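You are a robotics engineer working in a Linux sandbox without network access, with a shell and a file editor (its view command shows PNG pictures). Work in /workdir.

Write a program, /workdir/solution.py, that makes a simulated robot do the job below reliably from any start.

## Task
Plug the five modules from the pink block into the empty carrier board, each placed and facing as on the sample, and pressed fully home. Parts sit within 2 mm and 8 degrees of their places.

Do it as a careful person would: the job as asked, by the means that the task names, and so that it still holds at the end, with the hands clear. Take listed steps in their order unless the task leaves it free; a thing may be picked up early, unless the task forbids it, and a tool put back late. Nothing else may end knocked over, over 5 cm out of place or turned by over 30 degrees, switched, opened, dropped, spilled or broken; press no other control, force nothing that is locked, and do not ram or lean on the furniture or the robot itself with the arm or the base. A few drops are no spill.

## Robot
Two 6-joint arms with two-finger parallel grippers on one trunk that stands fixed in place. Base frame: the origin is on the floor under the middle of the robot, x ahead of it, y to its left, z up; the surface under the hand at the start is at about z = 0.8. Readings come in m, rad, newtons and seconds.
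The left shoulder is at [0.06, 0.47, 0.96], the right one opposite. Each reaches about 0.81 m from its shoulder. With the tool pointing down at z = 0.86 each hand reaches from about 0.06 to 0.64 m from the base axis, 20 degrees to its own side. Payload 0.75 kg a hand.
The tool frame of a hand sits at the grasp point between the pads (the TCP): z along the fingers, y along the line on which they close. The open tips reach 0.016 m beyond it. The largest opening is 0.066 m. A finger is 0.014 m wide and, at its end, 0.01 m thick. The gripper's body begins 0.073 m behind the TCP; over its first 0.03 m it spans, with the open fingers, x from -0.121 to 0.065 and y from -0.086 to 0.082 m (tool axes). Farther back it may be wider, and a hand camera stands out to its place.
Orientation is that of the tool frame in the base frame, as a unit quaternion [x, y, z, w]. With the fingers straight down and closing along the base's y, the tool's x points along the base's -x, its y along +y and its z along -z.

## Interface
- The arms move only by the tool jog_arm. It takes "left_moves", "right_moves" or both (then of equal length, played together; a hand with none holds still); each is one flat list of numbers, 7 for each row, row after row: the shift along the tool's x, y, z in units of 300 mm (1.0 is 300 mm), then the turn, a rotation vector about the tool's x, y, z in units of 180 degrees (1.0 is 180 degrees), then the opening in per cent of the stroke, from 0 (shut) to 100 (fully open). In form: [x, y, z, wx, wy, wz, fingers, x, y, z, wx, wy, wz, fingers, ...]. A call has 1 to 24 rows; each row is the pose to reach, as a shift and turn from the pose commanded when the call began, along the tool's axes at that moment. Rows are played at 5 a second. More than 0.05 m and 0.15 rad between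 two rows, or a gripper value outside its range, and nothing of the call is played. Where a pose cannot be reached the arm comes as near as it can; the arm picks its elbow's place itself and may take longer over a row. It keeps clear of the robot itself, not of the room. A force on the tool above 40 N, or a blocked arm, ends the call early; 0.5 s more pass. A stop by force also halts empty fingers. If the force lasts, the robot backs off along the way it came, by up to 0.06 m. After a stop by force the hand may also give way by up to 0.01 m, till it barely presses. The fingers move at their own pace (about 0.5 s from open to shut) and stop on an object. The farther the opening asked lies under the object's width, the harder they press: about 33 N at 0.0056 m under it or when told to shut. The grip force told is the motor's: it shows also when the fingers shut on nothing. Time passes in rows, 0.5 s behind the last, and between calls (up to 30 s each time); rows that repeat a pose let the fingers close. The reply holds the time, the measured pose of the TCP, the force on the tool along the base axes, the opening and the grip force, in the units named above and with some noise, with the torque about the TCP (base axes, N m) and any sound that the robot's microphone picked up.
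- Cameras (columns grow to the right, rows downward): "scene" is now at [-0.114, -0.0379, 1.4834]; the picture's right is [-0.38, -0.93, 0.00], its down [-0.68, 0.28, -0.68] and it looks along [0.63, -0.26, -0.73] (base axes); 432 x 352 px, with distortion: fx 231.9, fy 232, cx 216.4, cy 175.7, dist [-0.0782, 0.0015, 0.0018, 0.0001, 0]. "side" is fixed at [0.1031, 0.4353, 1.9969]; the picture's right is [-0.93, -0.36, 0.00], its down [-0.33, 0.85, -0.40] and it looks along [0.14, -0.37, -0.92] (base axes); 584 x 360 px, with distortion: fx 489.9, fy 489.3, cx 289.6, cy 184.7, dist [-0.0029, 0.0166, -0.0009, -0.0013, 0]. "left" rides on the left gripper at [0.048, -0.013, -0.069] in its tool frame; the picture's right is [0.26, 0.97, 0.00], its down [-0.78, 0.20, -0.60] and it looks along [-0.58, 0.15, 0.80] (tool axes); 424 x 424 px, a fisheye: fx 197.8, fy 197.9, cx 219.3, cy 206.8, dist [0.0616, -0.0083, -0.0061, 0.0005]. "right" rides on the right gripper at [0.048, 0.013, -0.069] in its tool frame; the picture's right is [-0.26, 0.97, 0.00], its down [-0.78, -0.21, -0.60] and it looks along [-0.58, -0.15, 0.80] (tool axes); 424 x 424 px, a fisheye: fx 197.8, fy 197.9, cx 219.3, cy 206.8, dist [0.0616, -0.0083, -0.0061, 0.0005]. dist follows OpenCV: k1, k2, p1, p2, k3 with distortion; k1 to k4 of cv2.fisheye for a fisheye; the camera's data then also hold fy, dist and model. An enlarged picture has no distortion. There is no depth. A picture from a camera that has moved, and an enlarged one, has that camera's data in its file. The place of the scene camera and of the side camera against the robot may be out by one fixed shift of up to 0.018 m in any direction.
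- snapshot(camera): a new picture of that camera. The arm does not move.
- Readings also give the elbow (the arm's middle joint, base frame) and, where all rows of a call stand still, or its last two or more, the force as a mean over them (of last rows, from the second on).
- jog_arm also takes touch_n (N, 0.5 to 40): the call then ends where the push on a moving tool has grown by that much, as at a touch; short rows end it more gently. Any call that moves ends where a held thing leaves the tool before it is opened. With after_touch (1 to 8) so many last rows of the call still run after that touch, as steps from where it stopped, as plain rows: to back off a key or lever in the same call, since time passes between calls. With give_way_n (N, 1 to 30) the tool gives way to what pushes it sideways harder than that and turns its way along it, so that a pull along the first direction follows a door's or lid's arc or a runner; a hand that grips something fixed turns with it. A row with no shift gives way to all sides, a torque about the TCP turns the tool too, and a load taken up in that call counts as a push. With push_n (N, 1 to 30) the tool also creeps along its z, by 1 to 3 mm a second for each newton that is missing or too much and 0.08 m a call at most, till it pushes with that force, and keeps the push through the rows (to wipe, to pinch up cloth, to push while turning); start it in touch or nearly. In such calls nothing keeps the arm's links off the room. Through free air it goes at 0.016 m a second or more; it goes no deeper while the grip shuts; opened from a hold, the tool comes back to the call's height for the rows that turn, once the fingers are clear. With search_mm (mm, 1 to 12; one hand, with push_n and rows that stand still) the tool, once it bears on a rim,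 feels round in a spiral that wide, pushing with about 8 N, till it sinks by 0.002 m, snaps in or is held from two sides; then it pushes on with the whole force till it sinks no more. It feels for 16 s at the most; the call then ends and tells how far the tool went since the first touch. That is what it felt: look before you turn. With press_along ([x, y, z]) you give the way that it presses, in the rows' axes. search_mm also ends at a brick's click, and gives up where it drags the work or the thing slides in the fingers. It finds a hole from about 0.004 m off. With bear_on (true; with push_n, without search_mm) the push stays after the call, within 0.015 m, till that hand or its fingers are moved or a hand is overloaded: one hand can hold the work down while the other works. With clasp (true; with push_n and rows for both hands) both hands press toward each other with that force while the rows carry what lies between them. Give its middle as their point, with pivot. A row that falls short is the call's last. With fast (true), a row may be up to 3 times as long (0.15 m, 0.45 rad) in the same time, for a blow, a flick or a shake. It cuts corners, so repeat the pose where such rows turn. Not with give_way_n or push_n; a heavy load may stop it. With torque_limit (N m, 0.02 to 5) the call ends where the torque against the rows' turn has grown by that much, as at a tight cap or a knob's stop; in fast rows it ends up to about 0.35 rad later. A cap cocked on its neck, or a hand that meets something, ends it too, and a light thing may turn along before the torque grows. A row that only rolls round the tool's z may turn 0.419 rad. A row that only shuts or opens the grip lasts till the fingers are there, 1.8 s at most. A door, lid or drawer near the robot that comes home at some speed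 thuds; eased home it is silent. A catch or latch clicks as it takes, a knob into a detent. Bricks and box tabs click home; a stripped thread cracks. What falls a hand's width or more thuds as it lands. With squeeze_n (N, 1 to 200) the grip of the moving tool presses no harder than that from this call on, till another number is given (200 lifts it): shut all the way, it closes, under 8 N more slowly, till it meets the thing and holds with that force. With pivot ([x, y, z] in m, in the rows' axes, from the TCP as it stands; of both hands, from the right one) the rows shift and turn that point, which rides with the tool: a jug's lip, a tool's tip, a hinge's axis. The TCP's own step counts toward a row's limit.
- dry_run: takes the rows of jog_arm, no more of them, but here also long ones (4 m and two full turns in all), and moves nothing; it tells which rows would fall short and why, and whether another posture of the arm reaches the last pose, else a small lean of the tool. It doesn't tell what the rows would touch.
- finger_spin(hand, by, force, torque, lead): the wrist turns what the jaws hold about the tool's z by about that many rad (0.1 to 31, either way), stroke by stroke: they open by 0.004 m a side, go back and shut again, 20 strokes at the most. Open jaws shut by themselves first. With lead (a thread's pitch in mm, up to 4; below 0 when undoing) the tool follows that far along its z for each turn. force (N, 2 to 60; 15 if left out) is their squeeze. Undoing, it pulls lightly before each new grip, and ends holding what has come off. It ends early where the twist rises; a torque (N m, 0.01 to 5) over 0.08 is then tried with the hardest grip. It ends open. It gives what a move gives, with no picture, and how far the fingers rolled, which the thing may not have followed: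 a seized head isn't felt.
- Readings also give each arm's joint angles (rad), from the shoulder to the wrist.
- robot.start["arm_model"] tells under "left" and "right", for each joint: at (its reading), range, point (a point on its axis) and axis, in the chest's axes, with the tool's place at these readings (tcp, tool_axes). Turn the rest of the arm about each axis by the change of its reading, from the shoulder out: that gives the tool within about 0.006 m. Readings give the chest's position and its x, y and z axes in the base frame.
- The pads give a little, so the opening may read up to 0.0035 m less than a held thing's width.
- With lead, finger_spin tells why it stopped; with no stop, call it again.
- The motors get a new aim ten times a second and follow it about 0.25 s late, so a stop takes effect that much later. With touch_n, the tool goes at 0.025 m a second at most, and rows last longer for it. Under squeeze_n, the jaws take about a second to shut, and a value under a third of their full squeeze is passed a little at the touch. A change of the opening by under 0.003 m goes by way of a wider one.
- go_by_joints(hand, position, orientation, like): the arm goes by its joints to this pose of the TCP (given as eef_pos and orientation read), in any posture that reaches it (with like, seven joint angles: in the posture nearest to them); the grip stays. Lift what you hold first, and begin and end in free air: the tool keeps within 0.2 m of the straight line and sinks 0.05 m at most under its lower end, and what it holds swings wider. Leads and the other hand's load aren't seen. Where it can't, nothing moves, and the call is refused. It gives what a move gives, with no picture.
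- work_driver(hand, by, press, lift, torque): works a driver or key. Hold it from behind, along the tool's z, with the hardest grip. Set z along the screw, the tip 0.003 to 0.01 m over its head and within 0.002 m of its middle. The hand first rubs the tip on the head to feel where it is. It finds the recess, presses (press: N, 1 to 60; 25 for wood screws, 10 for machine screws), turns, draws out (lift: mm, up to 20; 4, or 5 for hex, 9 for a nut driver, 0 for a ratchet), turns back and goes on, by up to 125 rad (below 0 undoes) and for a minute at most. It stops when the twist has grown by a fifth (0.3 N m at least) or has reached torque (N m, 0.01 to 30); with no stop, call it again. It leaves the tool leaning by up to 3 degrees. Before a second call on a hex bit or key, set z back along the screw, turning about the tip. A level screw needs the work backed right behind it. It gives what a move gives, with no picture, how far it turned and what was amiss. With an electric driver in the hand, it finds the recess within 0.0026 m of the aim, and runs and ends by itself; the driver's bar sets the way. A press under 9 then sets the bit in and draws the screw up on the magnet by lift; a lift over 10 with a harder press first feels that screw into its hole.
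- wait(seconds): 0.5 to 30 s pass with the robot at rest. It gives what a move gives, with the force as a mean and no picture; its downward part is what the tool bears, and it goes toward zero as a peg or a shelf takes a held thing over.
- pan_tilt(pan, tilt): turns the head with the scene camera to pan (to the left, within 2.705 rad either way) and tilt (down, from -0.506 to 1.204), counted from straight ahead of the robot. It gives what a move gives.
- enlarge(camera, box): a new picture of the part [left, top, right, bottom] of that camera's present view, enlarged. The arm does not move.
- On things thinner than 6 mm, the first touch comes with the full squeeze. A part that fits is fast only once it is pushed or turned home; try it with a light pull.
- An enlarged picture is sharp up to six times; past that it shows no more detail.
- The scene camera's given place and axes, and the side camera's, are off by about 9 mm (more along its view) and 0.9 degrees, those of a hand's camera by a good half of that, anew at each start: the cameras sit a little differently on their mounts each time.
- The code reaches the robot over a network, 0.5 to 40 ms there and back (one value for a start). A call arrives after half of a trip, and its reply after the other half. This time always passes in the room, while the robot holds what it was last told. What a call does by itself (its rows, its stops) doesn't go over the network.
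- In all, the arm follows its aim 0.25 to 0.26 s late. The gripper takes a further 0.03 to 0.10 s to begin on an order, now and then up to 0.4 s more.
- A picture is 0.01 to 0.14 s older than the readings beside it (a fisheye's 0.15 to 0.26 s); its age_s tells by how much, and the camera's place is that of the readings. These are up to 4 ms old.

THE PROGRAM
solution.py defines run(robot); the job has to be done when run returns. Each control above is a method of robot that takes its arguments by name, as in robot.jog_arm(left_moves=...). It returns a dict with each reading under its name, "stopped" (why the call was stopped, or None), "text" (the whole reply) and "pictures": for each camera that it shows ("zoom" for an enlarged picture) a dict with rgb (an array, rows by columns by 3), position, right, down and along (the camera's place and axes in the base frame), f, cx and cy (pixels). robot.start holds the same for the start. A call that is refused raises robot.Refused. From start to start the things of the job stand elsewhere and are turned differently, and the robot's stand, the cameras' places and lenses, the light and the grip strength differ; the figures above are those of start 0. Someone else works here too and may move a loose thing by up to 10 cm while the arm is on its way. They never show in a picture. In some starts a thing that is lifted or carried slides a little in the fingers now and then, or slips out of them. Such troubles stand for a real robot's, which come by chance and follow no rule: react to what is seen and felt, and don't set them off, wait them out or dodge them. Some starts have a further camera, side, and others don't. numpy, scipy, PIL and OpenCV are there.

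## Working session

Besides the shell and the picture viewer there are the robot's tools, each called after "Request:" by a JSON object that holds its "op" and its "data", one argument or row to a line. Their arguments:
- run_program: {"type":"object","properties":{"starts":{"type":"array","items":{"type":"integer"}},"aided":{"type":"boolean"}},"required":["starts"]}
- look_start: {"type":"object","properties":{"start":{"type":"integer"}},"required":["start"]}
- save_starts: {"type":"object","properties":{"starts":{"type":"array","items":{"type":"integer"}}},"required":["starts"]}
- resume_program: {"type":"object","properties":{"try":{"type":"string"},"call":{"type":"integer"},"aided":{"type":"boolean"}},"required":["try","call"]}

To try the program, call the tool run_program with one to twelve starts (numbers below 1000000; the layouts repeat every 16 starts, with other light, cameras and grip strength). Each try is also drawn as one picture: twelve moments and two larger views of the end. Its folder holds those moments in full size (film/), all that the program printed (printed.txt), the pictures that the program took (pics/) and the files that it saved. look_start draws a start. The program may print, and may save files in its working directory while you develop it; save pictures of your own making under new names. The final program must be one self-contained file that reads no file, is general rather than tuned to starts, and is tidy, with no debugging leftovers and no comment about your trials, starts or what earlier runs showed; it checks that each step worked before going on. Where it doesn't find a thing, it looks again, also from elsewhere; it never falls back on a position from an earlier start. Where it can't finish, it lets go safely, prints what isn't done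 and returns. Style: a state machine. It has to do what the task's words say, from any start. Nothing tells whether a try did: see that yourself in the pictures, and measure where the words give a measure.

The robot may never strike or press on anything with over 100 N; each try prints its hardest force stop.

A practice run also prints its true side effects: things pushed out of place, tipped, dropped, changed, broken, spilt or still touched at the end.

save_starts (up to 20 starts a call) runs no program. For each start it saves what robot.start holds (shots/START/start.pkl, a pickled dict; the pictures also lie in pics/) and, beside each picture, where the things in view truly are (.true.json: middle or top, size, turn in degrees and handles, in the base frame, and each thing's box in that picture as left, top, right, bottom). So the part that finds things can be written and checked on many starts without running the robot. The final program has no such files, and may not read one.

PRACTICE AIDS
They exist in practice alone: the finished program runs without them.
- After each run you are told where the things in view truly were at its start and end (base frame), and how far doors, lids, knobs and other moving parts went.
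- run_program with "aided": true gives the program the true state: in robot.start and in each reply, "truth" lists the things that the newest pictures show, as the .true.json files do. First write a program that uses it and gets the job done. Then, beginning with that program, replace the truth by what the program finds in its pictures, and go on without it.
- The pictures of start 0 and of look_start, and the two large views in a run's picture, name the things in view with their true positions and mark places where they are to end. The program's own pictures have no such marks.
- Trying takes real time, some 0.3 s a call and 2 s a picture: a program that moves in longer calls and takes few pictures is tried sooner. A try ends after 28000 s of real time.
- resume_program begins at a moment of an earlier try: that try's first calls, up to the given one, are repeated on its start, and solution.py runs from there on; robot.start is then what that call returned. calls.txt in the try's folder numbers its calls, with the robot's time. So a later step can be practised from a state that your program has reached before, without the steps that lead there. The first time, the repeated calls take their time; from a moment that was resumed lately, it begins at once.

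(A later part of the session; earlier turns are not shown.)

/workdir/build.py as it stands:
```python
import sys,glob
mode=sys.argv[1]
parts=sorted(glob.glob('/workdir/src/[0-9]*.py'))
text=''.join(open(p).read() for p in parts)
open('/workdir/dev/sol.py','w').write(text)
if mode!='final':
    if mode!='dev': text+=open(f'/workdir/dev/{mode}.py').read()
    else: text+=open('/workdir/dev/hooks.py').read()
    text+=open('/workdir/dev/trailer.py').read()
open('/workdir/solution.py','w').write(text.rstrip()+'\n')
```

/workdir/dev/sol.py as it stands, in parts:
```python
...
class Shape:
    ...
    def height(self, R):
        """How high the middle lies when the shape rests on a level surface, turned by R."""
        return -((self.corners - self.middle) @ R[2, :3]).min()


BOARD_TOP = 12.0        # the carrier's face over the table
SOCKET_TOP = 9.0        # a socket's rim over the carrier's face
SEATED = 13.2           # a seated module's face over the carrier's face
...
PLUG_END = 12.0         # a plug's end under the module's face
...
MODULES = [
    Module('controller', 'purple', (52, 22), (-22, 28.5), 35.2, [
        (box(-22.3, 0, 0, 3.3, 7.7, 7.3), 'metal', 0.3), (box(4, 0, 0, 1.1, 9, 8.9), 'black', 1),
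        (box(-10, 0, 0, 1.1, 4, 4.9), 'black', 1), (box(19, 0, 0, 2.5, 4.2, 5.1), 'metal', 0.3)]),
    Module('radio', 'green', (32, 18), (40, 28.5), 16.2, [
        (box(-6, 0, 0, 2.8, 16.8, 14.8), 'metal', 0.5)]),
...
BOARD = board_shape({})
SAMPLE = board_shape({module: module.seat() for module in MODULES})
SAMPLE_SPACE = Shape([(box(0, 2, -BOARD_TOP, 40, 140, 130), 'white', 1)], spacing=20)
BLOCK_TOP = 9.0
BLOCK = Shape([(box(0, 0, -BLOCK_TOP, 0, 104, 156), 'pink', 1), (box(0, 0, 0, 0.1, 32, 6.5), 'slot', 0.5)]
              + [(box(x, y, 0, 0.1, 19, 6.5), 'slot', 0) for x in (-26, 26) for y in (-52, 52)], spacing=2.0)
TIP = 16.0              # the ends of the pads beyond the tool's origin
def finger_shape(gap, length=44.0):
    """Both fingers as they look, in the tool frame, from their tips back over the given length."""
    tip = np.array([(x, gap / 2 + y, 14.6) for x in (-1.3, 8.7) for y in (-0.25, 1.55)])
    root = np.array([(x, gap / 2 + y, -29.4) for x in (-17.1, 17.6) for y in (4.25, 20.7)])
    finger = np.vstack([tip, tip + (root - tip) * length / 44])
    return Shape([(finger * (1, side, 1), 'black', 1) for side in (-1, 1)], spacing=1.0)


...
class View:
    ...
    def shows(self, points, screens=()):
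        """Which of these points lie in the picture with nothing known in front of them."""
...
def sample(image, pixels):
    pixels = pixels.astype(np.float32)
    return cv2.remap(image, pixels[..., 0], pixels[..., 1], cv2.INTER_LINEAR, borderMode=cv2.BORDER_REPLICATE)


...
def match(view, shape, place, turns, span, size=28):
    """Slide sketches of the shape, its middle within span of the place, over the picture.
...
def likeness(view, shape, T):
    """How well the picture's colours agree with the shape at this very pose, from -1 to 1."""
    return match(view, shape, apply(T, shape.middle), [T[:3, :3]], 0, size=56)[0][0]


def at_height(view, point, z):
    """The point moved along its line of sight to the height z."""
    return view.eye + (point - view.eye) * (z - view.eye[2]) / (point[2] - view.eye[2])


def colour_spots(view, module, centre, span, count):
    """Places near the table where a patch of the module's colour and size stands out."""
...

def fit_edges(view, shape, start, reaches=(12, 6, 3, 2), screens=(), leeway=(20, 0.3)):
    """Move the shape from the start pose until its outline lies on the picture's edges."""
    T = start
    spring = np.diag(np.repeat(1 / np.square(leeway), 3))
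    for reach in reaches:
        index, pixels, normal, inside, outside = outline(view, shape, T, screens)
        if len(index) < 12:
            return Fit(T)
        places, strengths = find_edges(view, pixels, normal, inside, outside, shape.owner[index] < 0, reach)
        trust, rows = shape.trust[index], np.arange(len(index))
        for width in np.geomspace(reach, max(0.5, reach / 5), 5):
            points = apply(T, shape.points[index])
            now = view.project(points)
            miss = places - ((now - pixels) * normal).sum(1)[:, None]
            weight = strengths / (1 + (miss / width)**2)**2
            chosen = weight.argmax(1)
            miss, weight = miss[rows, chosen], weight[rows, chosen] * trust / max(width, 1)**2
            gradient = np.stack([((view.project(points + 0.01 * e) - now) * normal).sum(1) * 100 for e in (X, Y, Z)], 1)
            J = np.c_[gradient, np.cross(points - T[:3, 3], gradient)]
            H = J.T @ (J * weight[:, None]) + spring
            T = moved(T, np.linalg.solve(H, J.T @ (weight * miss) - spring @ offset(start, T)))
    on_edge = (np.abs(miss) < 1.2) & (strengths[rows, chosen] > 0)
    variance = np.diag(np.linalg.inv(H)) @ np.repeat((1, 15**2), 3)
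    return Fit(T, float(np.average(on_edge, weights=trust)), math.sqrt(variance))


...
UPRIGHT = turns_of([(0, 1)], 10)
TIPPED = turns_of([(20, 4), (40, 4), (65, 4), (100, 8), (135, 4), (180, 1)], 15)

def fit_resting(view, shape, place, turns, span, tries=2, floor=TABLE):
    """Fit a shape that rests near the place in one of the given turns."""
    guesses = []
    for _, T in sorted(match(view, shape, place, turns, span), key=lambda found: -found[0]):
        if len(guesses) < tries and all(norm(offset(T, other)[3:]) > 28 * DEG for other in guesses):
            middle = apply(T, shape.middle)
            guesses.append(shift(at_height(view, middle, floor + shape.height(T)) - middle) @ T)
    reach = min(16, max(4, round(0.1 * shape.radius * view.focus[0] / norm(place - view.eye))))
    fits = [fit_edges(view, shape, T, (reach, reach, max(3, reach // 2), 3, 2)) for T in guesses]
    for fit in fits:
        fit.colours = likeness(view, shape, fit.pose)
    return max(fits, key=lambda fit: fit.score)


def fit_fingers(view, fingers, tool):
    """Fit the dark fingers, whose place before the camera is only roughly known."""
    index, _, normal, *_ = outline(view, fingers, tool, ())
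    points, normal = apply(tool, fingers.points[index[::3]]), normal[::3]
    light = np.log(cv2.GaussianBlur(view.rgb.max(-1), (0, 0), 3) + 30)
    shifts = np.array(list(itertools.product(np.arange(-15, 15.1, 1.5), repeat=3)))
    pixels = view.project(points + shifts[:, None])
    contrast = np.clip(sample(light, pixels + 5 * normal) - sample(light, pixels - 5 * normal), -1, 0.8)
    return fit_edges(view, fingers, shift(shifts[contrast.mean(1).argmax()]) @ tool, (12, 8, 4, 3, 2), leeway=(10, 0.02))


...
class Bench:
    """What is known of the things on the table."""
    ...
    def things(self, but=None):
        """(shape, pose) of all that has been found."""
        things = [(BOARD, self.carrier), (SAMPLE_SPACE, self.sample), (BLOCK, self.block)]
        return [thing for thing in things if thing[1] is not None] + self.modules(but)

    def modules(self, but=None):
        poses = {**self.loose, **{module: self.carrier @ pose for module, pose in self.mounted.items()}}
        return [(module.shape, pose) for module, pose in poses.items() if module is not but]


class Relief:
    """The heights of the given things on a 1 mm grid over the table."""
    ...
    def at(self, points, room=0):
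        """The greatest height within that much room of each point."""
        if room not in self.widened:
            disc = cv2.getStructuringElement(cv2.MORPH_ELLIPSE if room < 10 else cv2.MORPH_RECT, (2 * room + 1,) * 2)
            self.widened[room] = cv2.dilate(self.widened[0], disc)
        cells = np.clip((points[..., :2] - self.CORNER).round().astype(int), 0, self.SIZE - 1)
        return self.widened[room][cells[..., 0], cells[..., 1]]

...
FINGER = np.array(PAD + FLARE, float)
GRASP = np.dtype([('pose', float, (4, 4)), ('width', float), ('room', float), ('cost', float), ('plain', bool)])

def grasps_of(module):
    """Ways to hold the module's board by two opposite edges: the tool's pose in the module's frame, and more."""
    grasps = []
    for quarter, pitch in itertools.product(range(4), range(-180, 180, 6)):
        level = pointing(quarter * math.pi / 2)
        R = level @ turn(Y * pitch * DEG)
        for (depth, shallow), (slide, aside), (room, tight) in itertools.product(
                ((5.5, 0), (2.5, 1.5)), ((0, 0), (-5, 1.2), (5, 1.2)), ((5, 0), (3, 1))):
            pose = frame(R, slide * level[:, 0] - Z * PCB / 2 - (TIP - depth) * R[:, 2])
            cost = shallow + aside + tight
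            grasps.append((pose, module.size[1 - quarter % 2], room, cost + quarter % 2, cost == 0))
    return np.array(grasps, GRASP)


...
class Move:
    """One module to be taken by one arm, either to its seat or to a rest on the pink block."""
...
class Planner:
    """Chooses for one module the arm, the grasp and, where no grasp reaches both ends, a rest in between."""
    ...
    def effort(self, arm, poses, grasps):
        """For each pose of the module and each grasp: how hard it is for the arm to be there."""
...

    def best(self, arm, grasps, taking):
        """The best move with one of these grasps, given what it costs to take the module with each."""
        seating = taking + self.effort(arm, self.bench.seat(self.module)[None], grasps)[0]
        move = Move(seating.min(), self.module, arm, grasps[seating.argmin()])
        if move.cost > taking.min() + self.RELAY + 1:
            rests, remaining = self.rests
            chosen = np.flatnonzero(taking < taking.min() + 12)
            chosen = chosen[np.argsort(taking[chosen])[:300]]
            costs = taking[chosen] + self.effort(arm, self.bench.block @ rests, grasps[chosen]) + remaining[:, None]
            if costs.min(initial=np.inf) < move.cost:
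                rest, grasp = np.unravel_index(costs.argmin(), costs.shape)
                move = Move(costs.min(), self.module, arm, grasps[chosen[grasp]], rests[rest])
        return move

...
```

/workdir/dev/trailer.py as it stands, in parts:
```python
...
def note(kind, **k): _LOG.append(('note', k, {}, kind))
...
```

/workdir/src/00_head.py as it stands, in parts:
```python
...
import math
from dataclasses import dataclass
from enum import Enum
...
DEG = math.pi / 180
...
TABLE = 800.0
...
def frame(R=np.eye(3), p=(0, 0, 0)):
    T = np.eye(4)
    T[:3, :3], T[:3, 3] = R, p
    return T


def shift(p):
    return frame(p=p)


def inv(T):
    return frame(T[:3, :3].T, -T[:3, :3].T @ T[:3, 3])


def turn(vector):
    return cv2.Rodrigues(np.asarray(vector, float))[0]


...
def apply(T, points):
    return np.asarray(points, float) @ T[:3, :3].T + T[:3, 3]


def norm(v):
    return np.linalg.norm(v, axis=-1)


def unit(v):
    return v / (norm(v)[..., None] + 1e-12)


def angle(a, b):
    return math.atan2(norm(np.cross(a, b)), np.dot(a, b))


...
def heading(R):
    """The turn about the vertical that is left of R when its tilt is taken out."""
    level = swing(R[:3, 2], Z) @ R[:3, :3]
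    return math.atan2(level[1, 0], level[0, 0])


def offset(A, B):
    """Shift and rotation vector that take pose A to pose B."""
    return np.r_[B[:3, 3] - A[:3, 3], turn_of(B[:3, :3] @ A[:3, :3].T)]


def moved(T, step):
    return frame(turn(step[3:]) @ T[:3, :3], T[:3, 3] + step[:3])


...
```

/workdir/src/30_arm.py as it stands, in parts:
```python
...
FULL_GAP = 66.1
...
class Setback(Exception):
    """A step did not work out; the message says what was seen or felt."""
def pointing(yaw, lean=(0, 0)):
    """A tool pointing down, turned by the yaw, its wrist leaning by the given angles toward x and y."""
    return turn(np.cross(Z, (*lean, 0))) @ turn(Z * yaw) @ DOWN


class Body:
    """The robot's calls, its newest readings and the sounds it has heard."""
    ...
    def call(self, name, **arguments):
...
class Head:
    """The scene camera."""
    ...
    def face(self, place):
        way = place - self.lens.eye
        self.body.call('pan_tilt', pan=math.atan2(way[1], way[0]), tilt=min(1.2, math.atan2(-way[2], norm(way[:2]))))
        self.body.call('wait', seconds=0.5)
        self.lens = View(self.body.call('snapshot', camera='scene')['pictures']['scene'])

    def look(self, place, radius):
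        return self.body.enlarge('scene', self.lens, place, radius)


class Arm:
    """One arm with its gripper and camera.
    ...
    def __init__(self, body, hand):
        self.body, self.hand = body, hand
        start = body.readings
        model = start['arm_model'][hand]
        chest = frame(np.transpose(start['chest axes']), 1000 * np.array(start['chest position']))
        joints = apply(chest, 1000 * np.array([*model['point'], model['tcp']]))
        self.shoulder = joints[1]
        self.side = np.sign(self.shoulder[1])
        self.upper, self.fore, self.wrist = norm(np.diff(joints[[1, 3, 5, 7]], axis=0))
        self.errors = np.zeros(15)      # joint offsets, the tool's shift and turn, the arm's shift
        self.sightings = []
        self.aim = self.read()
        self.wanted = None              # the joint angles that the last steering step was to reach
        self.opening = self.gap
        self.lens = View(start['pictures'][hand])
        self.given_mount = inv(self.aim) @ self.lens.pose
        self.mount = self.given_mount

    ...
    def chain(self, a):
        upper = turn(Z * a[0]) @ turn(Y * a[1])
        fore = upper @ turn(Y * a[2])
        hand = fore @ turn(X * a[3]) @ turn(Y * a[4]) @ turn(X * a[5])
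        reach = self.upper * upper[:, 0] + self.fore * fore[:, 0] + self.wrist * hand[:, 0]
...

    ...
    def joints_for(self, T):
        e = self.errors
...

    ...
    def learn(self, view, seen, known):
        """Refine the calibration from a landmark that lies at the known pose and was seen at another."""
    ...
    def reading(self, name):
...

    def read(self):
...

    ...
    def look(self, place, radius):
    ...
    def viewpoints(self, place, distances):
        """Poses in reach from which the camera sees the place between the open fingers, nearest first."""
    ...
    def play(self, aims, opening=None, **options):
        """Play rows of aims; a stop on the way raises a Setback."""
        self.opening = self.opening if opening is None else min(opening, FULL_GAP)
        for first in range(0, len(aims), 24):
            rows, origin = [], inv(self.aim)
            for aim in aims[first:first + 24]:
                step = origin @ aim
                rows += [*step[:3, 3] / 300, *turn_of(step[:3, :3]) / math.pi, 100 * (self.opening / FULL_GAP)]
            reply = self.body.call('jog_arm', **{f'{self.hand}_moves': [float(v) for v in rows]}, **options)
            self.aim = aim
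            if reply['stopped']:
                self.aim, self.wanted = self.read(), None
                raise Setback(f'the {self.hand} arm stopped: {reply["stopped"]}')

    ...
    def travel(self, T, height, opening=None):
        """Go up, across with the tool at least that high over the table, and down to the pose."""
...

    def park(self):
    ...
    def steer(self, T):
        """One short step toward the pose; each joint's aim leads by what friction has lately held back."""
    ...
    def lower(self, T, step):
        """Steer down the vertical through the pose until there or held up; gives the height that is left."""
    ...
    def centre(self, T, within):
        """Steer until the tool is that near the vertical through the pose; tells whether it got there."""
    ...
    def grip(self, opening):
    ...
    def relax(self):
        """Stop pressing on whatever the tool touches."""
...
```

```bash
cd /workdir && python3 - <<'E'
p='src/40_plan.py';s=open(p).read()
s=s.replace("('width', float), ('room', float), ('cost', float), ('plain', bool)])","('width', float), ('room', float), ('depth', float), ('cost', float),\n                  ('plain', bool)])")
s=s.replace("room, cost + quarter % 2, cost == 0))","room, depth, cost + quarter % 2, cost == 0))")
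s=s[:s.index("    def best(self, arm")]+'''    def best(self, arm, grasps, taking, bound=np.inf):
        """The best move with one of these grasps, given the cost of taking with each; none above the bound is sought."""
        seating = taking + self.effort(arm, self.bench.seat(self.module)[None], grasps)[0]
        move = Move(seating.min(), self.module, arm, grasps[seating.argmin()])
        chosen = np.flatnonzero(taking + self.RELAY + 1 < min(move.cost, bound))
        if len(chosen):
            rests, remaining = self.rests
            chosen = chosen[np.argsort(taking[chosen])[:200]]
            costs = taking[chosen] + self.effort(arm, self.bench.block @ rests, grasps[chosen]) + remaining[:, None]
            if costs.min(initial=np.inf) < move.cost:
                rest, grasp = np.unravel_index(costs.argmin(), costs.shape)
                move = Move(costs.min(), self.module, arm, grasps[chosen[grasp]], rests[rest])
        return move

    def move(self, arm, bound=np.inf, keep=None):
        """The arm's best move for the module as it lies; keep is a pose of the tool whose turn is preferred."""
        pose = self.bench.loose[self.module]
        taking = self.grasps['cost'] + self.effort(arm, pose[None], self.grasps)[0]
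        if keep is not None:
            taking += 2 * (((pose @ self.grasps['pose'])[:, :3, :3] * keep[:3, :3]).sum((1, 2)) < 1 + 2 * math.cos(15 * DEG))
        return self.best(arm, self.grasps, taking, bound)
'''
open(p,'w').write(s)
p='src/20_vision.py';s=open(p).read()
s=s.replace("    spring = np.diag(np.repeat(1 / np.square(leeway), 3))\n","    spring = np.diag(1 / np.square(leeway))\n")
s=s.replace("screens=(), leeway=(20, 0.3)):\n    \"\"\"Move the shape from the start pose until its outline lies on the picture's edges.\"\"\"","screens=(), leeway=FREE):\n    \"\"\"Move the shape from the start pose until its outline lies on the picture's edges.\"\"\"")
s=s.replace("def fit_edges(","FREE = (20, 20, 20, 0.3, 0.3, 0.3)              # how far a fit may shift and turn from its start\nLEVEL = (20, 20, 20, 0.002, 0.002, 0.3)\nNEAR = (10, 10, 10, 0.02, 0.02, 0.02)\n\n\ndef fit_edges(")
s=s.replace("leeway=(10, 0.02))","leeway=NEAR)")
s=s.replace('''def fit_fingers(''','''def levelled(T):
    return frame(turn(Z * heading(T)), T[:3, 3])


def identify(view, module, place, span, floor):
    """The module near the place, standing or tipped in any way; None if the picture does not show it."""
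    fit = fit_resting(view, module.shape, place, UPRIGHT, span, 3, floor)
    level = fit_edges(view, module.shape, levelled(fit.pose), (5, 3, 2), leeway=LEVEL)
    level.colours = likeness(view, module.shape, level.pose)
    if level.score > fit.score - 0.03:
        fit = level
    if fit.edges < 0.85 or fit is not level:
        tipped = fit_resting(view, module.shape, place, TIPPED, span, 5, floor)
        if tipped.score > fit.score + 0.04:
            fit = tipped
    return fit if fit.edges > 0.62 and fit.colours > 0.35 and fit.score > 0.6 else None


def fit_fingers(''')
open(p,'w').write(s)
E
cat > src/50_job.py <<'E'

# ---------------------------------------------------------------- the job

ENTRY = SOCKET_TOP + PLUG_END - SEATED      # a module's height over its seat when the plug meets the socket's rim
TRAVEL_HEIGHT = 100
SURVEY_PLACES = [(400, 30), (400, 250), (400, -200), (550, 30)]


class State(Enum):
    """Each state's value names the method of Job that does its work and gives the next state."""
    SURVEY = 'survey'
    CALIBRATE = 'calibrate'
    READ_SAMPLE = 'read_sample'
    SEARCH = 'search'
    PLAN = 'plan'
    APPROACH = 'approach'
    GRASP = 'grasp'
    CARRY = 'carry'
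    ALIGN = 'align'
    PLUG_IN = 'plug_in'
    SET_DOWN = 'set_down'
    RELEASE = 'release'
    INSPECT = 'inspect'
    RECOVER = 'recover'
    FINAL_CHECK = 'final_check'
    DONE = 'done'


class Job:
    MOST_STEPS = 400
    MOST_SETBACKS = 10      # for one module, or for getting ready

    def __init__(self, robot):
        self.body = Body(robot)
        self.head = Head(self.body)
        self.arms = [Arm(self.body, hand) for hand in ('left', 'right')]
        self.bench = Bench()
        self.move = None                                    # the move under way
        self.held = None                                    # its module's pose in the tool frame, while gripped
        self.goal = None                                    # the tool's pose that puts the module in its place
        self.snapped = False
        self.misses = 0                                     # tries at the socket with the present grip
        self.setbacks = Counter()
        self.failures = {module: [] for module in MODULES}  # hand and tool pose of grasps that went wrong

    def run(self):
        state = State.SURVEY
        for _ in range(self.MOST_STEPS):
            try:
                state = getattr(self, state.value)()
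            except Setback as setback:
                subject = self.move.module if self.move else None
                print(f'{state.value}{f" ({subject.name})" if subject else ""}: {setback}')
                self.setbacks[subject] += 1
                state = State.RECOVER
            if state is State.DONE or max(self.setbacks.values(), default=0) > 2 * self.MOST_SETBACKS:
                break
        self.finish()

    def pending(self):
        """The modules that are neither mounted nor given up."""
        return [m for m in MODULES if m not in self.bench.mounted and self.setbacks[m] < self.MOST_SETBACKS]

    def make_way(self, arm=None):
        for other in self.arms:
            if other is not arm:
                other.park()

    def hand_views(self, place, distance, radius, arms=None):
        """Pictures of the place from one viewpoint after another, each unlike the earlier ones."""
        for arm in arms or sorted(self.arms, key=lambda arm: norm(arm.shoulder - place)):
            poses = arm.viewpoints(place, [distance])
            if len(poses) < 12:
                poses = arm.viewpoints(place, [distance, 1.5 * distance, 2 * distance])
            if not poses:
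                continue
            postures = arm.joints_for(np.array(poses)) * (3, 3, 3, 2, 2, 0.7)
            novelty = 100 - norm(postures - postures.mean(0))
            for _ in range(min(7, len(poses))):
                choice = novelty.argmax()
                novelty = np.minimum(novelty, norm(postures - postures[choice]))
                self.make_way(arm)
                arm.travel(poses[choice], 120, FULL_GAP)
                yield arm.look(place, radius)

    # -- getting ready

    def survey(self):
        """Find the carrier, the sample and the pink block with the scene camera."""
        self.make_way()
        bench = self.bench
        place = np.array([*SURVEY_PLACES[self.setbacks[None] % len(SURVEY_PLACES)], TABLE])
        self.head.face(place)
        wide = self.head.look(place, 400)
        if bench.carrier is None:
            bench.carrier = self.find_flat(wide, place, BOARD, BOARD_TOP, 'carrier')
        wide.screens = [(BOARD, bench.carrier)]
        if bench.sample is None:
            bench.sample = self.find_flat(wide, place, SAMPLE, BOARD_TOP, 'sample')
        if bench.block is None:
            bench.block = self.find_flat(wide, place, BLOCK, BLOCK_TOP, 'pink block')
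        return State.CALIBRATE

    def find_flat(self, wide, place, shape, top, name):
        guess = max(match(wide, shape, place + Z * (top + shape.middle[2]), UPRIGHT, 320), key=lambda found: found[0])[1]
        middle = at_height(wide, apply(guess, shape.middle), TABLE + top + shape.middle[2])
        view = self.head.look(middle, 115)
        fit = fit_resting(view, shape, middle, UPRIGHT, 30, 2)
        if fit.edges < 0.6 or fit.colours < 0.4:
            raise Setback(f'the {name} does not show where it seemed to be')
        return frame(turn(Z * heading(fit.pose)), at_height(view, fit.pose[:3, 3], TABLE + top))

    def calibrate(self):
        """Find each hand's fingers in its camera, then learn the arm's errors from views of the carrier."""
        carrier = self.bench.carrier
        for arm in self.arms:
            if arm.mount is arm.given_mount:
                self.find_fingers(arm)
            if len(arm.sightings) >= 3:
                continue
            for view in self.hand_views(carrier[:3, 3], 230, 115, [arm]):
                turns = [turn(Z * yaw * DEG) @ carrier[:3, :3] for yaw in (-7, 0, 7)]
                fit = fit_resting(view, BOARD, carrier[:3, 3], turns, 60, 1)
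                if fit.edges > 0.7 and fit.doubt < 1:
                    miss = offset(carrier, fit.pose)
                    arm.learn(view, fit.pose, carrier)
                    if len(arm.sightings) >= 3 and norm(miss[:3]) < 2.5 and norm(miss[3:]) < 0.6 * DEG:
                        break
            if len(arm.sightings) < 3:
                raise Setback(f'the {arm.hand} camera did not find the carrier')
        return State.READ_SAMPLE

    def find_fingers(self, arm):
        mounts = []
        self.make_way(arm)
        for x, y, opening in ((400, 250, 55), (400, 250, 30), (450, 150, 45), (380, 80, 35), (480, 330, 50)):
            arm.travel(frame(pointing(0), (x, arm.side * y, TABLE + 170)), 130, opening)
            view = arm.look(apply(arm.tool, (0, 0, -3)), opening / 2 + 22)
            view.screens = []
            fit = fit_fingers(view, finger_shape(arm.gap), view.tool)
            if fit.edges > 0.7:
                mount = inv(fit.pose) @ view.pose
                for other in mounts:
                    if norm(offset(*map(inv, (mount, other)))[:3]) < 2:
                        arm.mount = moved(mount, offset(mount, other) / 2)
                        return
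                mounts.append(mount)
        raise Setback(f'the {arm.hand} camera did not find its fingers')

    def read_sample(self):
        """See which way each module faces on the sample."""
        bench, evidence = self.bench, np.zeros(len(MODULES))
        middle = apply(bench.sample, SAMPLE.middle)
        for view in self.hand_views(middle, 200, 100):
            fit = fit_resting(view, SAMPLE, middle, [bench.sample[:3, :3]], 20, 1)
            if fit.edges < 0.6:
                continue
            bench.sample = levelled(fit.pose)
            evidence += [likeness(view, m.shape, fit.pose @ m.seat()) - likeness(view, m.shape, fit.pose @ m.seat(math.pi))
                         for m in MODULES]
            if np.abs(evidence).min() > 0.1:
                bench.facing = {m: 0.0 if e > 0 else math.pi for m, e in zip(MODULES, evidence)}
                return State.SEARCH
        raise Setback('the modules on the sample could not be made out')

    # -- finding and choosing

    def search(self):
        """Look for the modules whose place is not known: with the scene camera, then from nearby with the hands."""
        bench = self.bench
        self.make_way()
        row = unit(bench.block[:3, 3] - bench.carrier[:3, 3]) * (1, 1, 0)
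        ahead = np.cross(Z, row)
        near = [bench.block[:3, 3] + across * row + 20 * ahead for across in (0, -170, 150)]
        far = [bench.block[:3, 3] + across * row + forward * ahead for across, forward in
               ((-100, 190), (100, 190), (-330, 60), (310, 40))]
        hand_views = ((view, place) for first in (0, 1) for place in near + far
                      for view in itertools.islice(self.hand_views(place, 250, 160), first, first + 1))
        for view, place in itertools.chain(((self.head.look(place, 150), place) for place in near + far), hand_views):
            fingers = view.screens
            for module in self.pending():
                if module not in bench.loose:
                    view.screens = fingers + [(SAMPLE_SPACE, bench.sample)] + bench.modules()
                    self.find_module(view, module, place)
            if all(module in bench.loose for module in self.pending()):
                return State.PLAN
        for module in self.pending():
            if module not in bench.loose:
                print(f'search: the {module.name} module is not to be seen')
                self.setbacks[module] += self.MOST_SETBACKS // 2
        return State.PLAN

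    def find_module(self, view, module, place):
        relief = Relief([(BOARD, self.bench.carrier), (BLOCK, self.bench.block)])
        spots = colour_spots(view, module, place, 190, 5)
        scores = [max(score for score, _ in match(view, module.shape, spot, UPRIGHT[::2], 12)) for spot in spots]
        for index in np.argsort(scores)[::-1][:2]:
            floor = min(relief.at(spots[index]), TABLE + BOARD_TOP)
            spot = at_height(view, spots[index], floor + PLUG_END)
            fit = identify(view, module, spot, 16, floor) if scores[index] > 0.25 else None
            if fit and view.shows(apply(fit.pose, module.shape.corners)).mean() > 0.7:
                middle = apply(fit.pose, module.shape.middle)
                resting = at_height(view, middle, floor + module.shape.height(fit.pose))
                self.bench.loose[module] = shift(resting - middle) @ fit.pose
                return

    def plan(self):
        """Choose the easiest of the moves that are open."""
        bench, last = self.bench, self.move and self.move.arm
        self.move = None
        planners = [Planner(bench, self.arms, m, self.failures[m]) for m in self.pending() if m in bench.loose]
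        if not planners:
            return State.SEARCH if self.pending() else State.FINAL_CHECK
        best, least = None, np.inf
        for relays, planner, arm in itertools.product((False, True), planners, self.arms):
            extra = 2 * (arm is not last) + 2 * self.setbacks[planner.module] + planner.module.shape.corners[:, 2].max() / 10
            move = planner.move(arm, least - extra if relays else 0)
            if move.cost + extra < least:
                best, least = move, move.cost + extra
        if best is None:
            for planner in planners:
                print(f'plan: the {planner.module.name} module is out of reach')
                self.setbacks[planner.module] += self.MOST_SETBACKS // 2
                del bench.loose[planner.module]
            return State.PLAN
        self.move = best
        return State.APPROACH

    # -- taking a module

    def approach(self):
        """Hover over the module, see exactly how it lies, and fit the grasp to that."""
        bench, arm, module, grasp = self.bench, self.move.arm, self.move.module, self.move.grasp
        pose = bench.loose[module]
        tool = pose @ grasp['pose']
        self.make_way(arm)
        rise = max(30, apply(pose, module.shape.corners)[:, 2].max() + TIP + 12 - tool[2, 3])
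        arm.travel(shift(Z * rise) @ tool, TRAVEL_HEIGHT, grasp['width'] + 14)
        self.failures[module].append((arm.hand, tool))
        self.look_at(arm, module, pose)
        self.failures[module].pop()
        move = Planner(bench, self.arms, module, self.failures[module]).move(arm, keep=tool)
        if move.cost > self.move.cost + 4:
            return State.PLAN
        self.move = move
        change = offset(tool, bench.loose[module] @ move.grasp['pose'])
        return State.GRASP if norm(change[:2]) < 15 and norm(change[3:]) < 16 * DEG else State.APPROACH

    def look_at(self, arm, module, expected):
        """Find the module near the expected pose with the hand's camera, and the pink block if it is beside it."""
        bench, middle = self.bench, apply(expected, module.shape.middle)
        view = arm.look(middle, module.shape.radius + 28)
        view.screens += bench.modules(but=module)
        fit = identify(view, module, middle, 18, middle[2] - module.shape.height(expected))
        if fit is None:
            raise Setback('the module is not where it was')
        bench.loose[module] = fit.pose
        block = fit_edges(view, BLOCK, bench.block, (24, 12, 6, 3, 2), [(module.shape, fit.pose)], (5, 5, 0.1, 0.001, 0.001, 0.02))
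        if block.edges > 0.6:
            bench.block = block.pose

    def grasp(self):
        """Go down round the module and close on the edges of its board."""
        arm, module, grasp = self.move.arm, self.move.module, self.move.grasp
        pose = self.bench.loose[module]
        tool = pose @ grasp['pose']
        self.failures[module].append((arm.hand, tool))
        arm.opening = min(FULL_GAP, grasp['width'] + 2 * grasp['room'])
        above = shift(Z * (grasp['depth'] + 6)) @ tool
        arm.lower(above, 9)
        arm.centre(above, 1.2)
        short = arm.lower(tool, 4.5)
        if short > max(grasp['depth'] - 3, 1.3):
            raise Setback(f'the fingers were held up {short:.1f} mm above the grasp')
        if short > 0.6:
            arm.relax()
        arm.grip(0)
        if not self.gripping():
            raise Setback(f'the fingers closed to {arm.gap:.1f} mm')
        self.failures[module].pop()
        self.held = inv(arm.tool) @ pose
        self.held[1, 3] = 0
        self.misses = 0
        del self.bench.loose[module]
        return State.CARRY

    def gripping(self):
        return -4 < self.move.arm.gap - self.move.grasp['width'] < 1.5

    # -- bringing it to its place

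    def destination(self):
        return self.bench.seat(self.move.module) if self.move.rest is None else self.bench.block @ self.move.rest

    def carry(self):
        """Carry the module, no higher than the things on the way ask, to just over its destination."""
        arm = self.move.arm
        hover = shift(Z * (ENTRY + 12 if self.move.rest is None else 16)) @ self.destination() @ inv(self.held)
        way = np.linspace(arm.tool[:3, 3], hover[:3, 3], 40)
        highest = Relief(self.bench.things()).at(way, 45).max() - TABLE
        arm.travel(hover, max(highest, 32) + 38)
        if not self.gripping():
            raise Setback('the module left the fingers')
        return State.ALIGN

    def align(self):
        """See in one picture how the module sits in the fingers and where its destination is."""
        bench, move, arm, module = self.bench, self.move, self.move.arm, self.move.module
        place = self.destination()
        view = arm.look((place[:3, 3] + apply(arm.tool, self.held[:3, 3])) / 2 - 5 * Z, 62)
        pose = self.fit_held(view)
        self.held = inv(view.tool) @ pose
        slip = offset(inv(move.grasp['pose']), self.held)
        if norm(slip[:3]) > 4 or norm(slip[3:]) > 7 * DEG:
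            grasp = np.array([move.grasp])
            grasp['pose'] = inv(self.held)
            better = Planner(bench, self.arms, module, []).best(arm, grasp, np.zeros(1))
            if np.isfinite(better.cost):
                self.move = better
                return State.CARRY
        view.screens += [(module.shape, pose)] + bench.modules()
        if move.rest is None:
            board = fit_edges(view, BOARD, bench.carrier, (20, 12, 6, 3, 2))
            if board.edges < 0.6:
                raise Setback('the carrier does not show under the module')
            self.goal = board.pose @ module.seat(bench.facing[module]) @ inv(self.held)
            return State.PLUG_IN
        block = fit_resting(view, BLOCK, apply(bench.block, BLOCK.middle), [bench.block[:3, :3]], 12, 1)
        if block.colours < 0.3:
            raise Setback('the pink block does not show under the module')
        self.goal = place @ inv(self.held)
        return State.SET_DOWN

    def fit_held(self, view):
        shape, expected = self.move.module.shape, view.tool @ self.held
        fit = fit_edges(view, shape, expected, (16, 10, 6, 3, 2), leeway=(6, 6, 6, 0.1, 0.1, 0.1))
        if fit.edges < 0.85:
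            turns = [turn(view.tool[:3, 1] * a * DEG) @ expected[:3, :3] for a in range(-48, 49, 8)]
            guesses = sorted(match(view, shape, apply(expected, shape.middle), turns, 14), key=lambda found: -found[0])
            fit = max([fit] + [fit_edges(view, shape, T, (16, 10, 6, 3, 2)) for _, T in guesses[:3]], key=lambda f: f.edges)
        if fit.edges < 0.6:
            raise Setback('the module does not show in the fingers')
        return fit.pose

    def plug_in(self):
        """Feel the plug into the socket, then press until it snaps home."""
        arm, goal = self.move.arm, self.goal
        above = shift(Z * (ENTRY + 2.5)) @ goal
        arm.lower(above, 4)
        arm.centre(above, 0.6)
        friction = arm.push
        self.body.sounds.clear()
        if arm.lower(shift(Z * (ENTRY - 3.5)) @ goal, 2) > 2:
            raise Setback('the plug bears on the rim of the socket')
        line, self.snapped = arm.tool, False
        for _ in range(14):
            arm.steer(shift(Z * (arm.tool[2, 3] - line[2, 3] - 2.5)) @ line)
            self.snapped = any('snap' in sound or 'click' in sound for sound in self.body.sounds)
            if arm.push - friction > (13 if self.snapped else 24):
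                break
        if not self.snapped and arm.tool[2, 3] - goal[2, 3] > 0.5:
            raise Setback('the module did not snap home')
        return State.RELEASE

    def set_down(self):
        """Stand the module on the pink block, for another grasp."""
        arm = self.move.arm
        arm.lower(shift(Z * 4) @ self.goal, 6)
        arm.centre(shift(Z * 4) @ self.goal, 2)
        if arm.lower(shift(-Z * 8) @ self.goal, 2) < 1:
            raise Setback('the module did not meet the pink block')
        return State.RELEASE

    def release(self):
        arm, grasp = self.move.arm, self.move.grasp
        arm.relax()
        self.bench.loose[self.move.module] = arm.tool @ self.held
        self.held = None
        arm.grip(grasp['width'] + 2 * grasp['room'])
        arm.move(shift(Z * 45) @ arm.tool)
        return State.INSPECT

    def inspect(self):
        """See that the module has stayed as it was put."""
        bench, arm, module = self.bench, self.move.arm, self.move.module
        if self.move.rest is None:
            seated = self.seating(arm.look(bench.seat(module)[:3, 3], 65), module)
            if seated is not None:
                del bench.loose[module]
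                bench.mounted[module] = module.seat(bench.facing[module])
                return State.PLAN
            raise Setback('the module does not sit home')
        self.look_at(arm, module, bench.loose[module])
        return State.PLAN

    def seating(self, view, module):
        """The module's pose on the carrier if the picture shows it home and facing right, else None."""
        bench, seat = self.bench, module.seat(self.bench.facing[module])
        others = bench.modules(but=module)
        board = fit_edges(view, BOARD, bench.carrier, (16, 10, 6, 3, 2), others + [(module.shape, bench.carrier @ seat)])
        fit = fit_edges(view, module.shape, board.pose @ seat, (8, 6, 3, 2), others, (2, 2, 2, 0.05, 0.05, 0.05))
        miss = offset(board.pose @ seat, fit.pose)
        facing = likeness(view, module.shape, fit.pose) - likeness(view, module.shape, fit.pose @ frame(turn(Z * math.pi)))
        good = board.edges > 0.6 and fit.edges > 0.6 and facing > -0.03
        return miss if good and norm(miss[:2]) < 1.8 and miss[2] < 1.2 and norm(miss[3:]) < 5 * DEG else None

    # -- setbacks and the end

    def recover(self):
        """Back off; go on with the module if it is still in the fingers, else look for it anew."""
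        bench, move = self.bench, self.move
        if move is None:
            for arm in self.arms:
                arm.back_off()
            if self.setbacks[None] >= self.MOST_SETBACKS:
                return State.DONE
            return State.SEARCH if bench.facing else State.SURVEY
        self.body.call('wait', seconds=1)
        if self.held is not None and self.gripping():
            move.arm.back_off()
            self.misses += 1
            if self.misses > 5:
                return State.RELEASE
            return State.CARRY
        if self.held is None and move.arm.opening == 0:
            move.arm.grip(move.arm.gap + 8)
        move.arm.back_off()
        self.held = self.move = None
        bench.loose.pop(move.module, None)
        return State.SEARCH

    def final_check(self):
        """See once more that all the modules sit home."""
        bench = self.bench
        doubted = list(bench.mounted)
        for view in itertools.islice(self.hand_views(apply(bench.carrier, (0, 5, 12)), 180, 85), 4):
            doubted = [module for module in doubted if self.seating(view, module) is None]
            if not doubted:
                return State.DONE
        for module in doubted:
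            print(f'final_check: the {module.name} module does not sit home')
            self.setbacks[module] += 2
            del bench.mounted[module]
        return State.PLAN

    def finish(self):
        try:
            self.make_way()
        except Setback as setback:
            print(f'finish: {setback}')
        left = [module.name for module in MODULES if module not in self.bench.mounted]
        print(f'Not plugged in: {", ".join(left)}.' if left else 'All five modules are plugged in as on the sample.')


def run(robot):
    Job(robot).run()
E
python3 - <<'E'
p='/workdir/src/00_head.py';s=open(p).read()
s=s.replace("from dataclasses","from collections import Counter\nfrom dataclasses");open(p,'w').write(s)
p='/workdir/src/30_arm.py';s=open(p).read()
s=s.replace("        self.opening = self.gap\n","        self.astray = False             # whether a stop has left the robot's own aim unknown\n        self.opening = self.gap\n")
s=s.replace("self.aim, self.wanted = self.read(), None\n","self.aim, self.wanted, self.astray = self.read(), None, True\n")
s+='''
    def back_off(self):
        """Rise clear of the table and, after a stop, agree with the robot on the aim again."""
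        rise = TABLE + (110 if self.astray else 70) - self.tool[2, 3]
        if rise > 0:
            self.move(shift(Z * rise) @ self.tool)
        if self.astray:
            aim = self.read()
            self.body.call('go_by_joints', hand=self.hand, position=list(aim[:3, 3] / 1000),
                           orientation=list(Rotation.from_matrix(aim[:3, :3]).as_quat()), like=self.reading('joint angles'))
            self.aim, self.astray = aim, False
'''
open(p,'w').write(s)
E
cat > dev/hooks.py <<'E'

# ---- dev hooks
def _D(x): return np.round(x/np.repeat((1,DEG),3),1)
def _wrap(owner,name,after):
    get=(lambda:owner[name]) if isinstance(owner,dict) else (lambda:getattr(owner,name))
    f=get()
    def g(*a,**k):
        r=f(*a,**k);after(r,*a,**k);return r
    if isinstance(owner,dict): owner[name]=g
    else: setattr(owner,name,g)
_J=[]
def _state(name):
    f=getattr(Job,name)
    def g(self):
        _J[:]=[self];m=self.move
        print('[%d t%.0f] %s %s'%(sum(n!='note' for n,*_ in _LOG)-1,self.body.readings['t'],name.upper(),m.module.colour if m else ''))
        r=f(self)
        if name in('plan','approach','align') and self.move and (name!='align' or self.move is not m):
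            mv=self.move;G=mv.grasp['pose'];Q=self.destination();P=self.bench.loose.get(mv.module,Q)
            d=lambda T:'%d/%.2f'%(angle(T[:3,2],-Z)/DEG*np.sign(T[2,0]+1e-6),mv.arm.joints_for(T)[2])
            print('   move %s %s%s c%.1f g%.1f d%.1f %s>%s %s'%(mv.module.colour,mv.arm.hand[0].upper(),'Y' if abs(G[1,1])>.5 else 'X',mv.cost,mv.grasp['cost'],mv.grasp['depth'],d(P@G),d(Q@G),'' if mv.rest is None else 'REST%d'%(angle(mv.rest[:3,2],Z)/DEG)))
        if name=='grasp': print('   gap',self.move.arm.gap-self.move.grasp['width'],'held',_D(offset(inv(self.move.grasp['pose']),self.held)))
        if name=='align': print('   held',_D(offset(inv(m.grasp['pose']),self.held)),'goal',_D(offset(self.destination()@inv(self.held),self.goal)) if r is not State.CARRY else '')
        if name=='survey': print('   ',[(T[:2,3].round(),round(heading(T)/DEG,1)) for T in(self.bench.carrier,self.bench.sample,self.bench.block)])
        if name=='read_sample': print('   ',list(self.bench.facing.values()))
        return r
    setattr(Job,name,g)
for _s in State:
    if _s is not State.DONE:_state(_s.value)
def _who(n=2): return [x.function for x in _ins.stack(0)[n:n+6]]
def _fit(r,view,shape,*a,**k):
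    w=[x for x in _who(3) if x!='g']
    if w[0] in('fit_resting','identify','<listcomp>') : return
    _show(r,view,shape,w[0])
def _show(r,view,shape,who):
    name={id(BOARD):'board',id(SAMPLE):'sample',id(BLOCK):'block',**{id(m.shape):m.colour for m in MODULES}}.get(id(shape),'fingers')
    note('fit',who=who,name=name,pose=r.pose,cam=view.pose,screens=[T for _,T in view.screens],edges=r.edges,colours=r.colours,gap=_J[0].move.arm.gap if _J[0].move else 0)
    print('     fit %s %s e%.2f c%.2f d%.2f'%(who,name,r.edges,r.colours,r.doubt),r.pose[:3,3].round(1),'yaw %.1f tilt %.1f'%(heading(r.pose)/DEG,angle(r.pose[:3,2],Z)/DEG))
_wrap(globals(),'fit_edges',_fit)
_wrap(globals(),'fit_resting',lambda r,view,shape,*a,**k:None if 'identify' in _who(3)[:2] else _show(r,view,shape,'rest'))
_wrap(globals(),'identify',lambda r,view,m,place,*a:_show(r,view,m.shape,'identify') if r else (note('nofit',name=m.colour,place=place,cam=view.pose,args=a),print('     no',m.colour,place.round())))
_wrap(Job,'seating',lambda r,*a:print('     seating',a[2].colour,None if r is None else _D(r)))
def _steer(r,arm,T):
    j=_J[0];w=_who(3)
    if 'plug_in' in w or 'set_down' in w: print('       ',_D(offset(j.goal,arm.tool))[:3],arm.push,j.body.readings.get('heard') or '')
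    elif 'grasp' in w: print('       ',_D(offset(j.bench.loose[j.move.module]@j.move.grasp['pose'],arm.tool))[:3],arm.push)
_wrap(Arm,'steer',_steer)
E
python3 build.py dev && python3 -c "import ast;ast.parse(open('/workdir/solution.py').read())"; cd dev; python3 -m pyflakes sol.py 2>&1 | head
```

```text
python3.13: No module named pyflakes
```

Request:
{"op": "run_program", "data": {
  "starts": [0],
  "aided": true
}}

```text
start 0: the program ran to its end; ended at 430 s after 297 calls; force stops 0; side effects: none; picture: runs/011_start0/film.png
truly, at the start (base frame, m): purple controller module middle [0.34, -0.213, 0.808], turned -92.0 degrees; green radio module middle [0.286, -0.076, 0.808], turned 161.0 degrees; red thumbstick module middle [0.41, -0.169, 0.819], turned 124.0 degrees; blue screen module middle [0.292, -0.011, 0.807], turned -132.0 degrees; yellow keypad module middle [0.487, -0.026, 0.81], turned -149.0 degrees; pink antistatic block middle [0.378, -0.066, 0.804], turned -90.0 degrees; flux brush middle [0.55, 0.0, 0.808], turned -90.0 degrees; white trackball middle [0.413, -0.242, 0.818], turned -110.0 degrees; black parts tray middle [0.413, -0.242, 0.808], turned -110.0 degrees; sponge middle [0.65, 0.02, 0.816]; bench cloth middle [0.623, 0.238, 0.801]; small green lead board middle [0.63, -0.15, 0.804], turned -90.0 degrees
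truly, at the end (base frame, m): purple controller module middle [0.403, 0.112, 0.821], turned -90.0 degrees; green radio module middle [0.403, 0.05, 0.82], turned -90.0 degrees; red thumbstick module middle [0.355, 0.135, 0.832], turned -90.0 degrees; blue screen module middle [0.355, 0.09, 0.82], turned -89.0 degrees; yellow keypad module middle [0.355, 0.045, 0.823], turned -90.0 degrees; white trackball middle [0.413, -0.242, 0.818], turned -110.0 degrees; black parts tray middle [0.413, -0.242, 0.808], turned -110.0 degrees; direction pad middle [0.586, -0.537, 0.827], turned to 0.0 degrees (shut 0.0, open 5.0); gamepad front shell middle [0.586, -0.556, 0.814], turned -90.0 degrees; thumbstick cap middle [0.664, -0.52, 0.811], turned -90.0 degrees; bench cloth middle [0.623, 0.238, 0.801]; gamepad back shell middle [0.575, -0.713, 0.821], turned -90.0 degrees; green circuit board middle [0.672, -0.61, 0.803], turned -90.0 degrees; grid mat middle [0.677, -0.6, 0.801], turned -90.0 degrees; pink antistatic block middle [0.379, -0.069, 0.804], turned -89.0 degrees; right rear paddle middle [0.575, -0.754, 0.83], slid to -0.0 (shut 0.0, open 0.001)
truly, parts that move: direction pad turns from 0 (shut) to 5 (open) degrees: 0 at the start, 0 to 0 on the way, 0 at the end; right rear paddle slides from 0 (shut) to 1 (open) mm: -0 at the start, -0 to -0 on the way, -0 at the end
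.1
        [-0.7 -0.   5. ] 6.1
        [-0.7 -0.   0.2] 5.6
   gap -1.0 held [-0.6  0.  -1.   0.   0.   0.1]
[273 t398] CARRY red
[275 t405] ALIGN red
     fit fit_held red e0.78 c0.00 d0.32 [330.9 121.1 849.4] yaw -89.9 tilt 1.6
     fit fit_held red e0.78 c0.00 d0.32 [330.9 121.1 849.4] yaw -90.0 tilt 1.6
     fit fit_held red e0.78 c0.00 d0.32 [330.9 121.1 849.4] yaw -90.0 tilt 1.6
     fit fit_held red e0.78 c0.00 d0.32 [330.9 121.1 849.4] yaw -90.0 tilt 1.6
     fit align board e0.96 c0.00 d0.42 [350.3  79.  812.2] yaw -89.9 tilt 0.3
   held [ 0.9  0.4 -1.2  1.3 -0.7 -0.3] goal [-0.1 -0.7  0.1 -0.2  0.1  0.1]
[276 t405] PLUG_IN red
        [ 0.5  0.2 20. ] 5.5 
        [ 0.7 -0.1 16.2] 4.9 
        [ 0.3 -0.1 11.8] 5.6 
        [ 0.   0.3 10.4] 5.6 
        [0.1 0.4 8. ] 5.0 
        [-0.5  0.2  6.2] 6.4 
        [-0.5  0.2  5.9] 9.9 
        [-0.6  0.4  5.6] 9.8 
        [-0.5  0.5  3.8] 8.0 
        [-0.5  0.2  2. ] 11.1 
        [-0.3  0.4  0.5] 12.3 snap
        [-0.4  0.1 -0.7] 14.7 
        [-0.4  0.1 -0.8] 17.5 
        [-0.3  0.  -0.9] 21.8 
[290 t416] RELEASE red
[293 t419] INSPECT red
     fit seating board e0.89 c0.00 d0.77 [350.6  78.5 814.8] yaw -90.3 tilt 1.3
     fit seating red e0.89 c0.00 d0.39 [331.1 124.  826.2] yaw -90.4 tilt 0.5
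     seating red [-0.   0.6 -2.  -0.3  0.9 -0.1]
[294 t419] PLAN red
[294 t419] FINAL_CHECK 
     fit seating board e0.95 c0.00 d0.23 [350.2  79.3 813. ] yaw -90.0 tilt 0.1
     fit seating yellow e0.95 c0.00 d0.71 [330.6  34.4 825.9] yaw -90.2 tilt 0.2
     seating yellow [-0.   0.1 -0.3 -0.1  0.1 -0.2]
     fit seating board e0.95 c0.00 d0.23 [350.2  79.3 813. ] yaw -90.0 tilt 0.1
     fit seating blue e0.96 c0.00 d0.63 [330.6  79.7 826. ] yaw -89.3 tilt 0.4
     seating blue [-0.   0.3 -0.2 -0.3 -0.1  0.7]
     fit seating board e0.95 c0.00 d0.23 [350.2  79.3 813. ] yaw -90.0 tilt 0.1
     fit seating green e0.98 c0.00 d1.35 [378.9  39.2 825.8] yaw -89.7 tilt 0.6
     seating green [ 0.3 -0.2 -0.5  0.6 -0.2  0.4]
     fit seating board e0.95 c0.00 d0.23 [350.2  79.3 813. ] yaw -90.0 tilt 0.1
     fit seating purple e0.99 c0.00 d0.69 [378.8 101.2 826.3] yaw -90.3 tilt 1.3
     seating purple [ 0.2 -0.1  0.1 -0.3  1.4 -0.3]
     fit seating board e0.95 c0.00 d0.23 [350.2  79.3 813. ] yaw -90.0 tilt 0.1
     fit seating red e0.92 c0.00 d0.54 [330.7 124.4 825.7] yaw -90.1 tilt 0.6
     seating red [ 0.1  0.  -0.4  0.  -0.5 -0.1]
All five modules are plugged in as on the sample.
wall 529 cpu 59 pictures 56
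```

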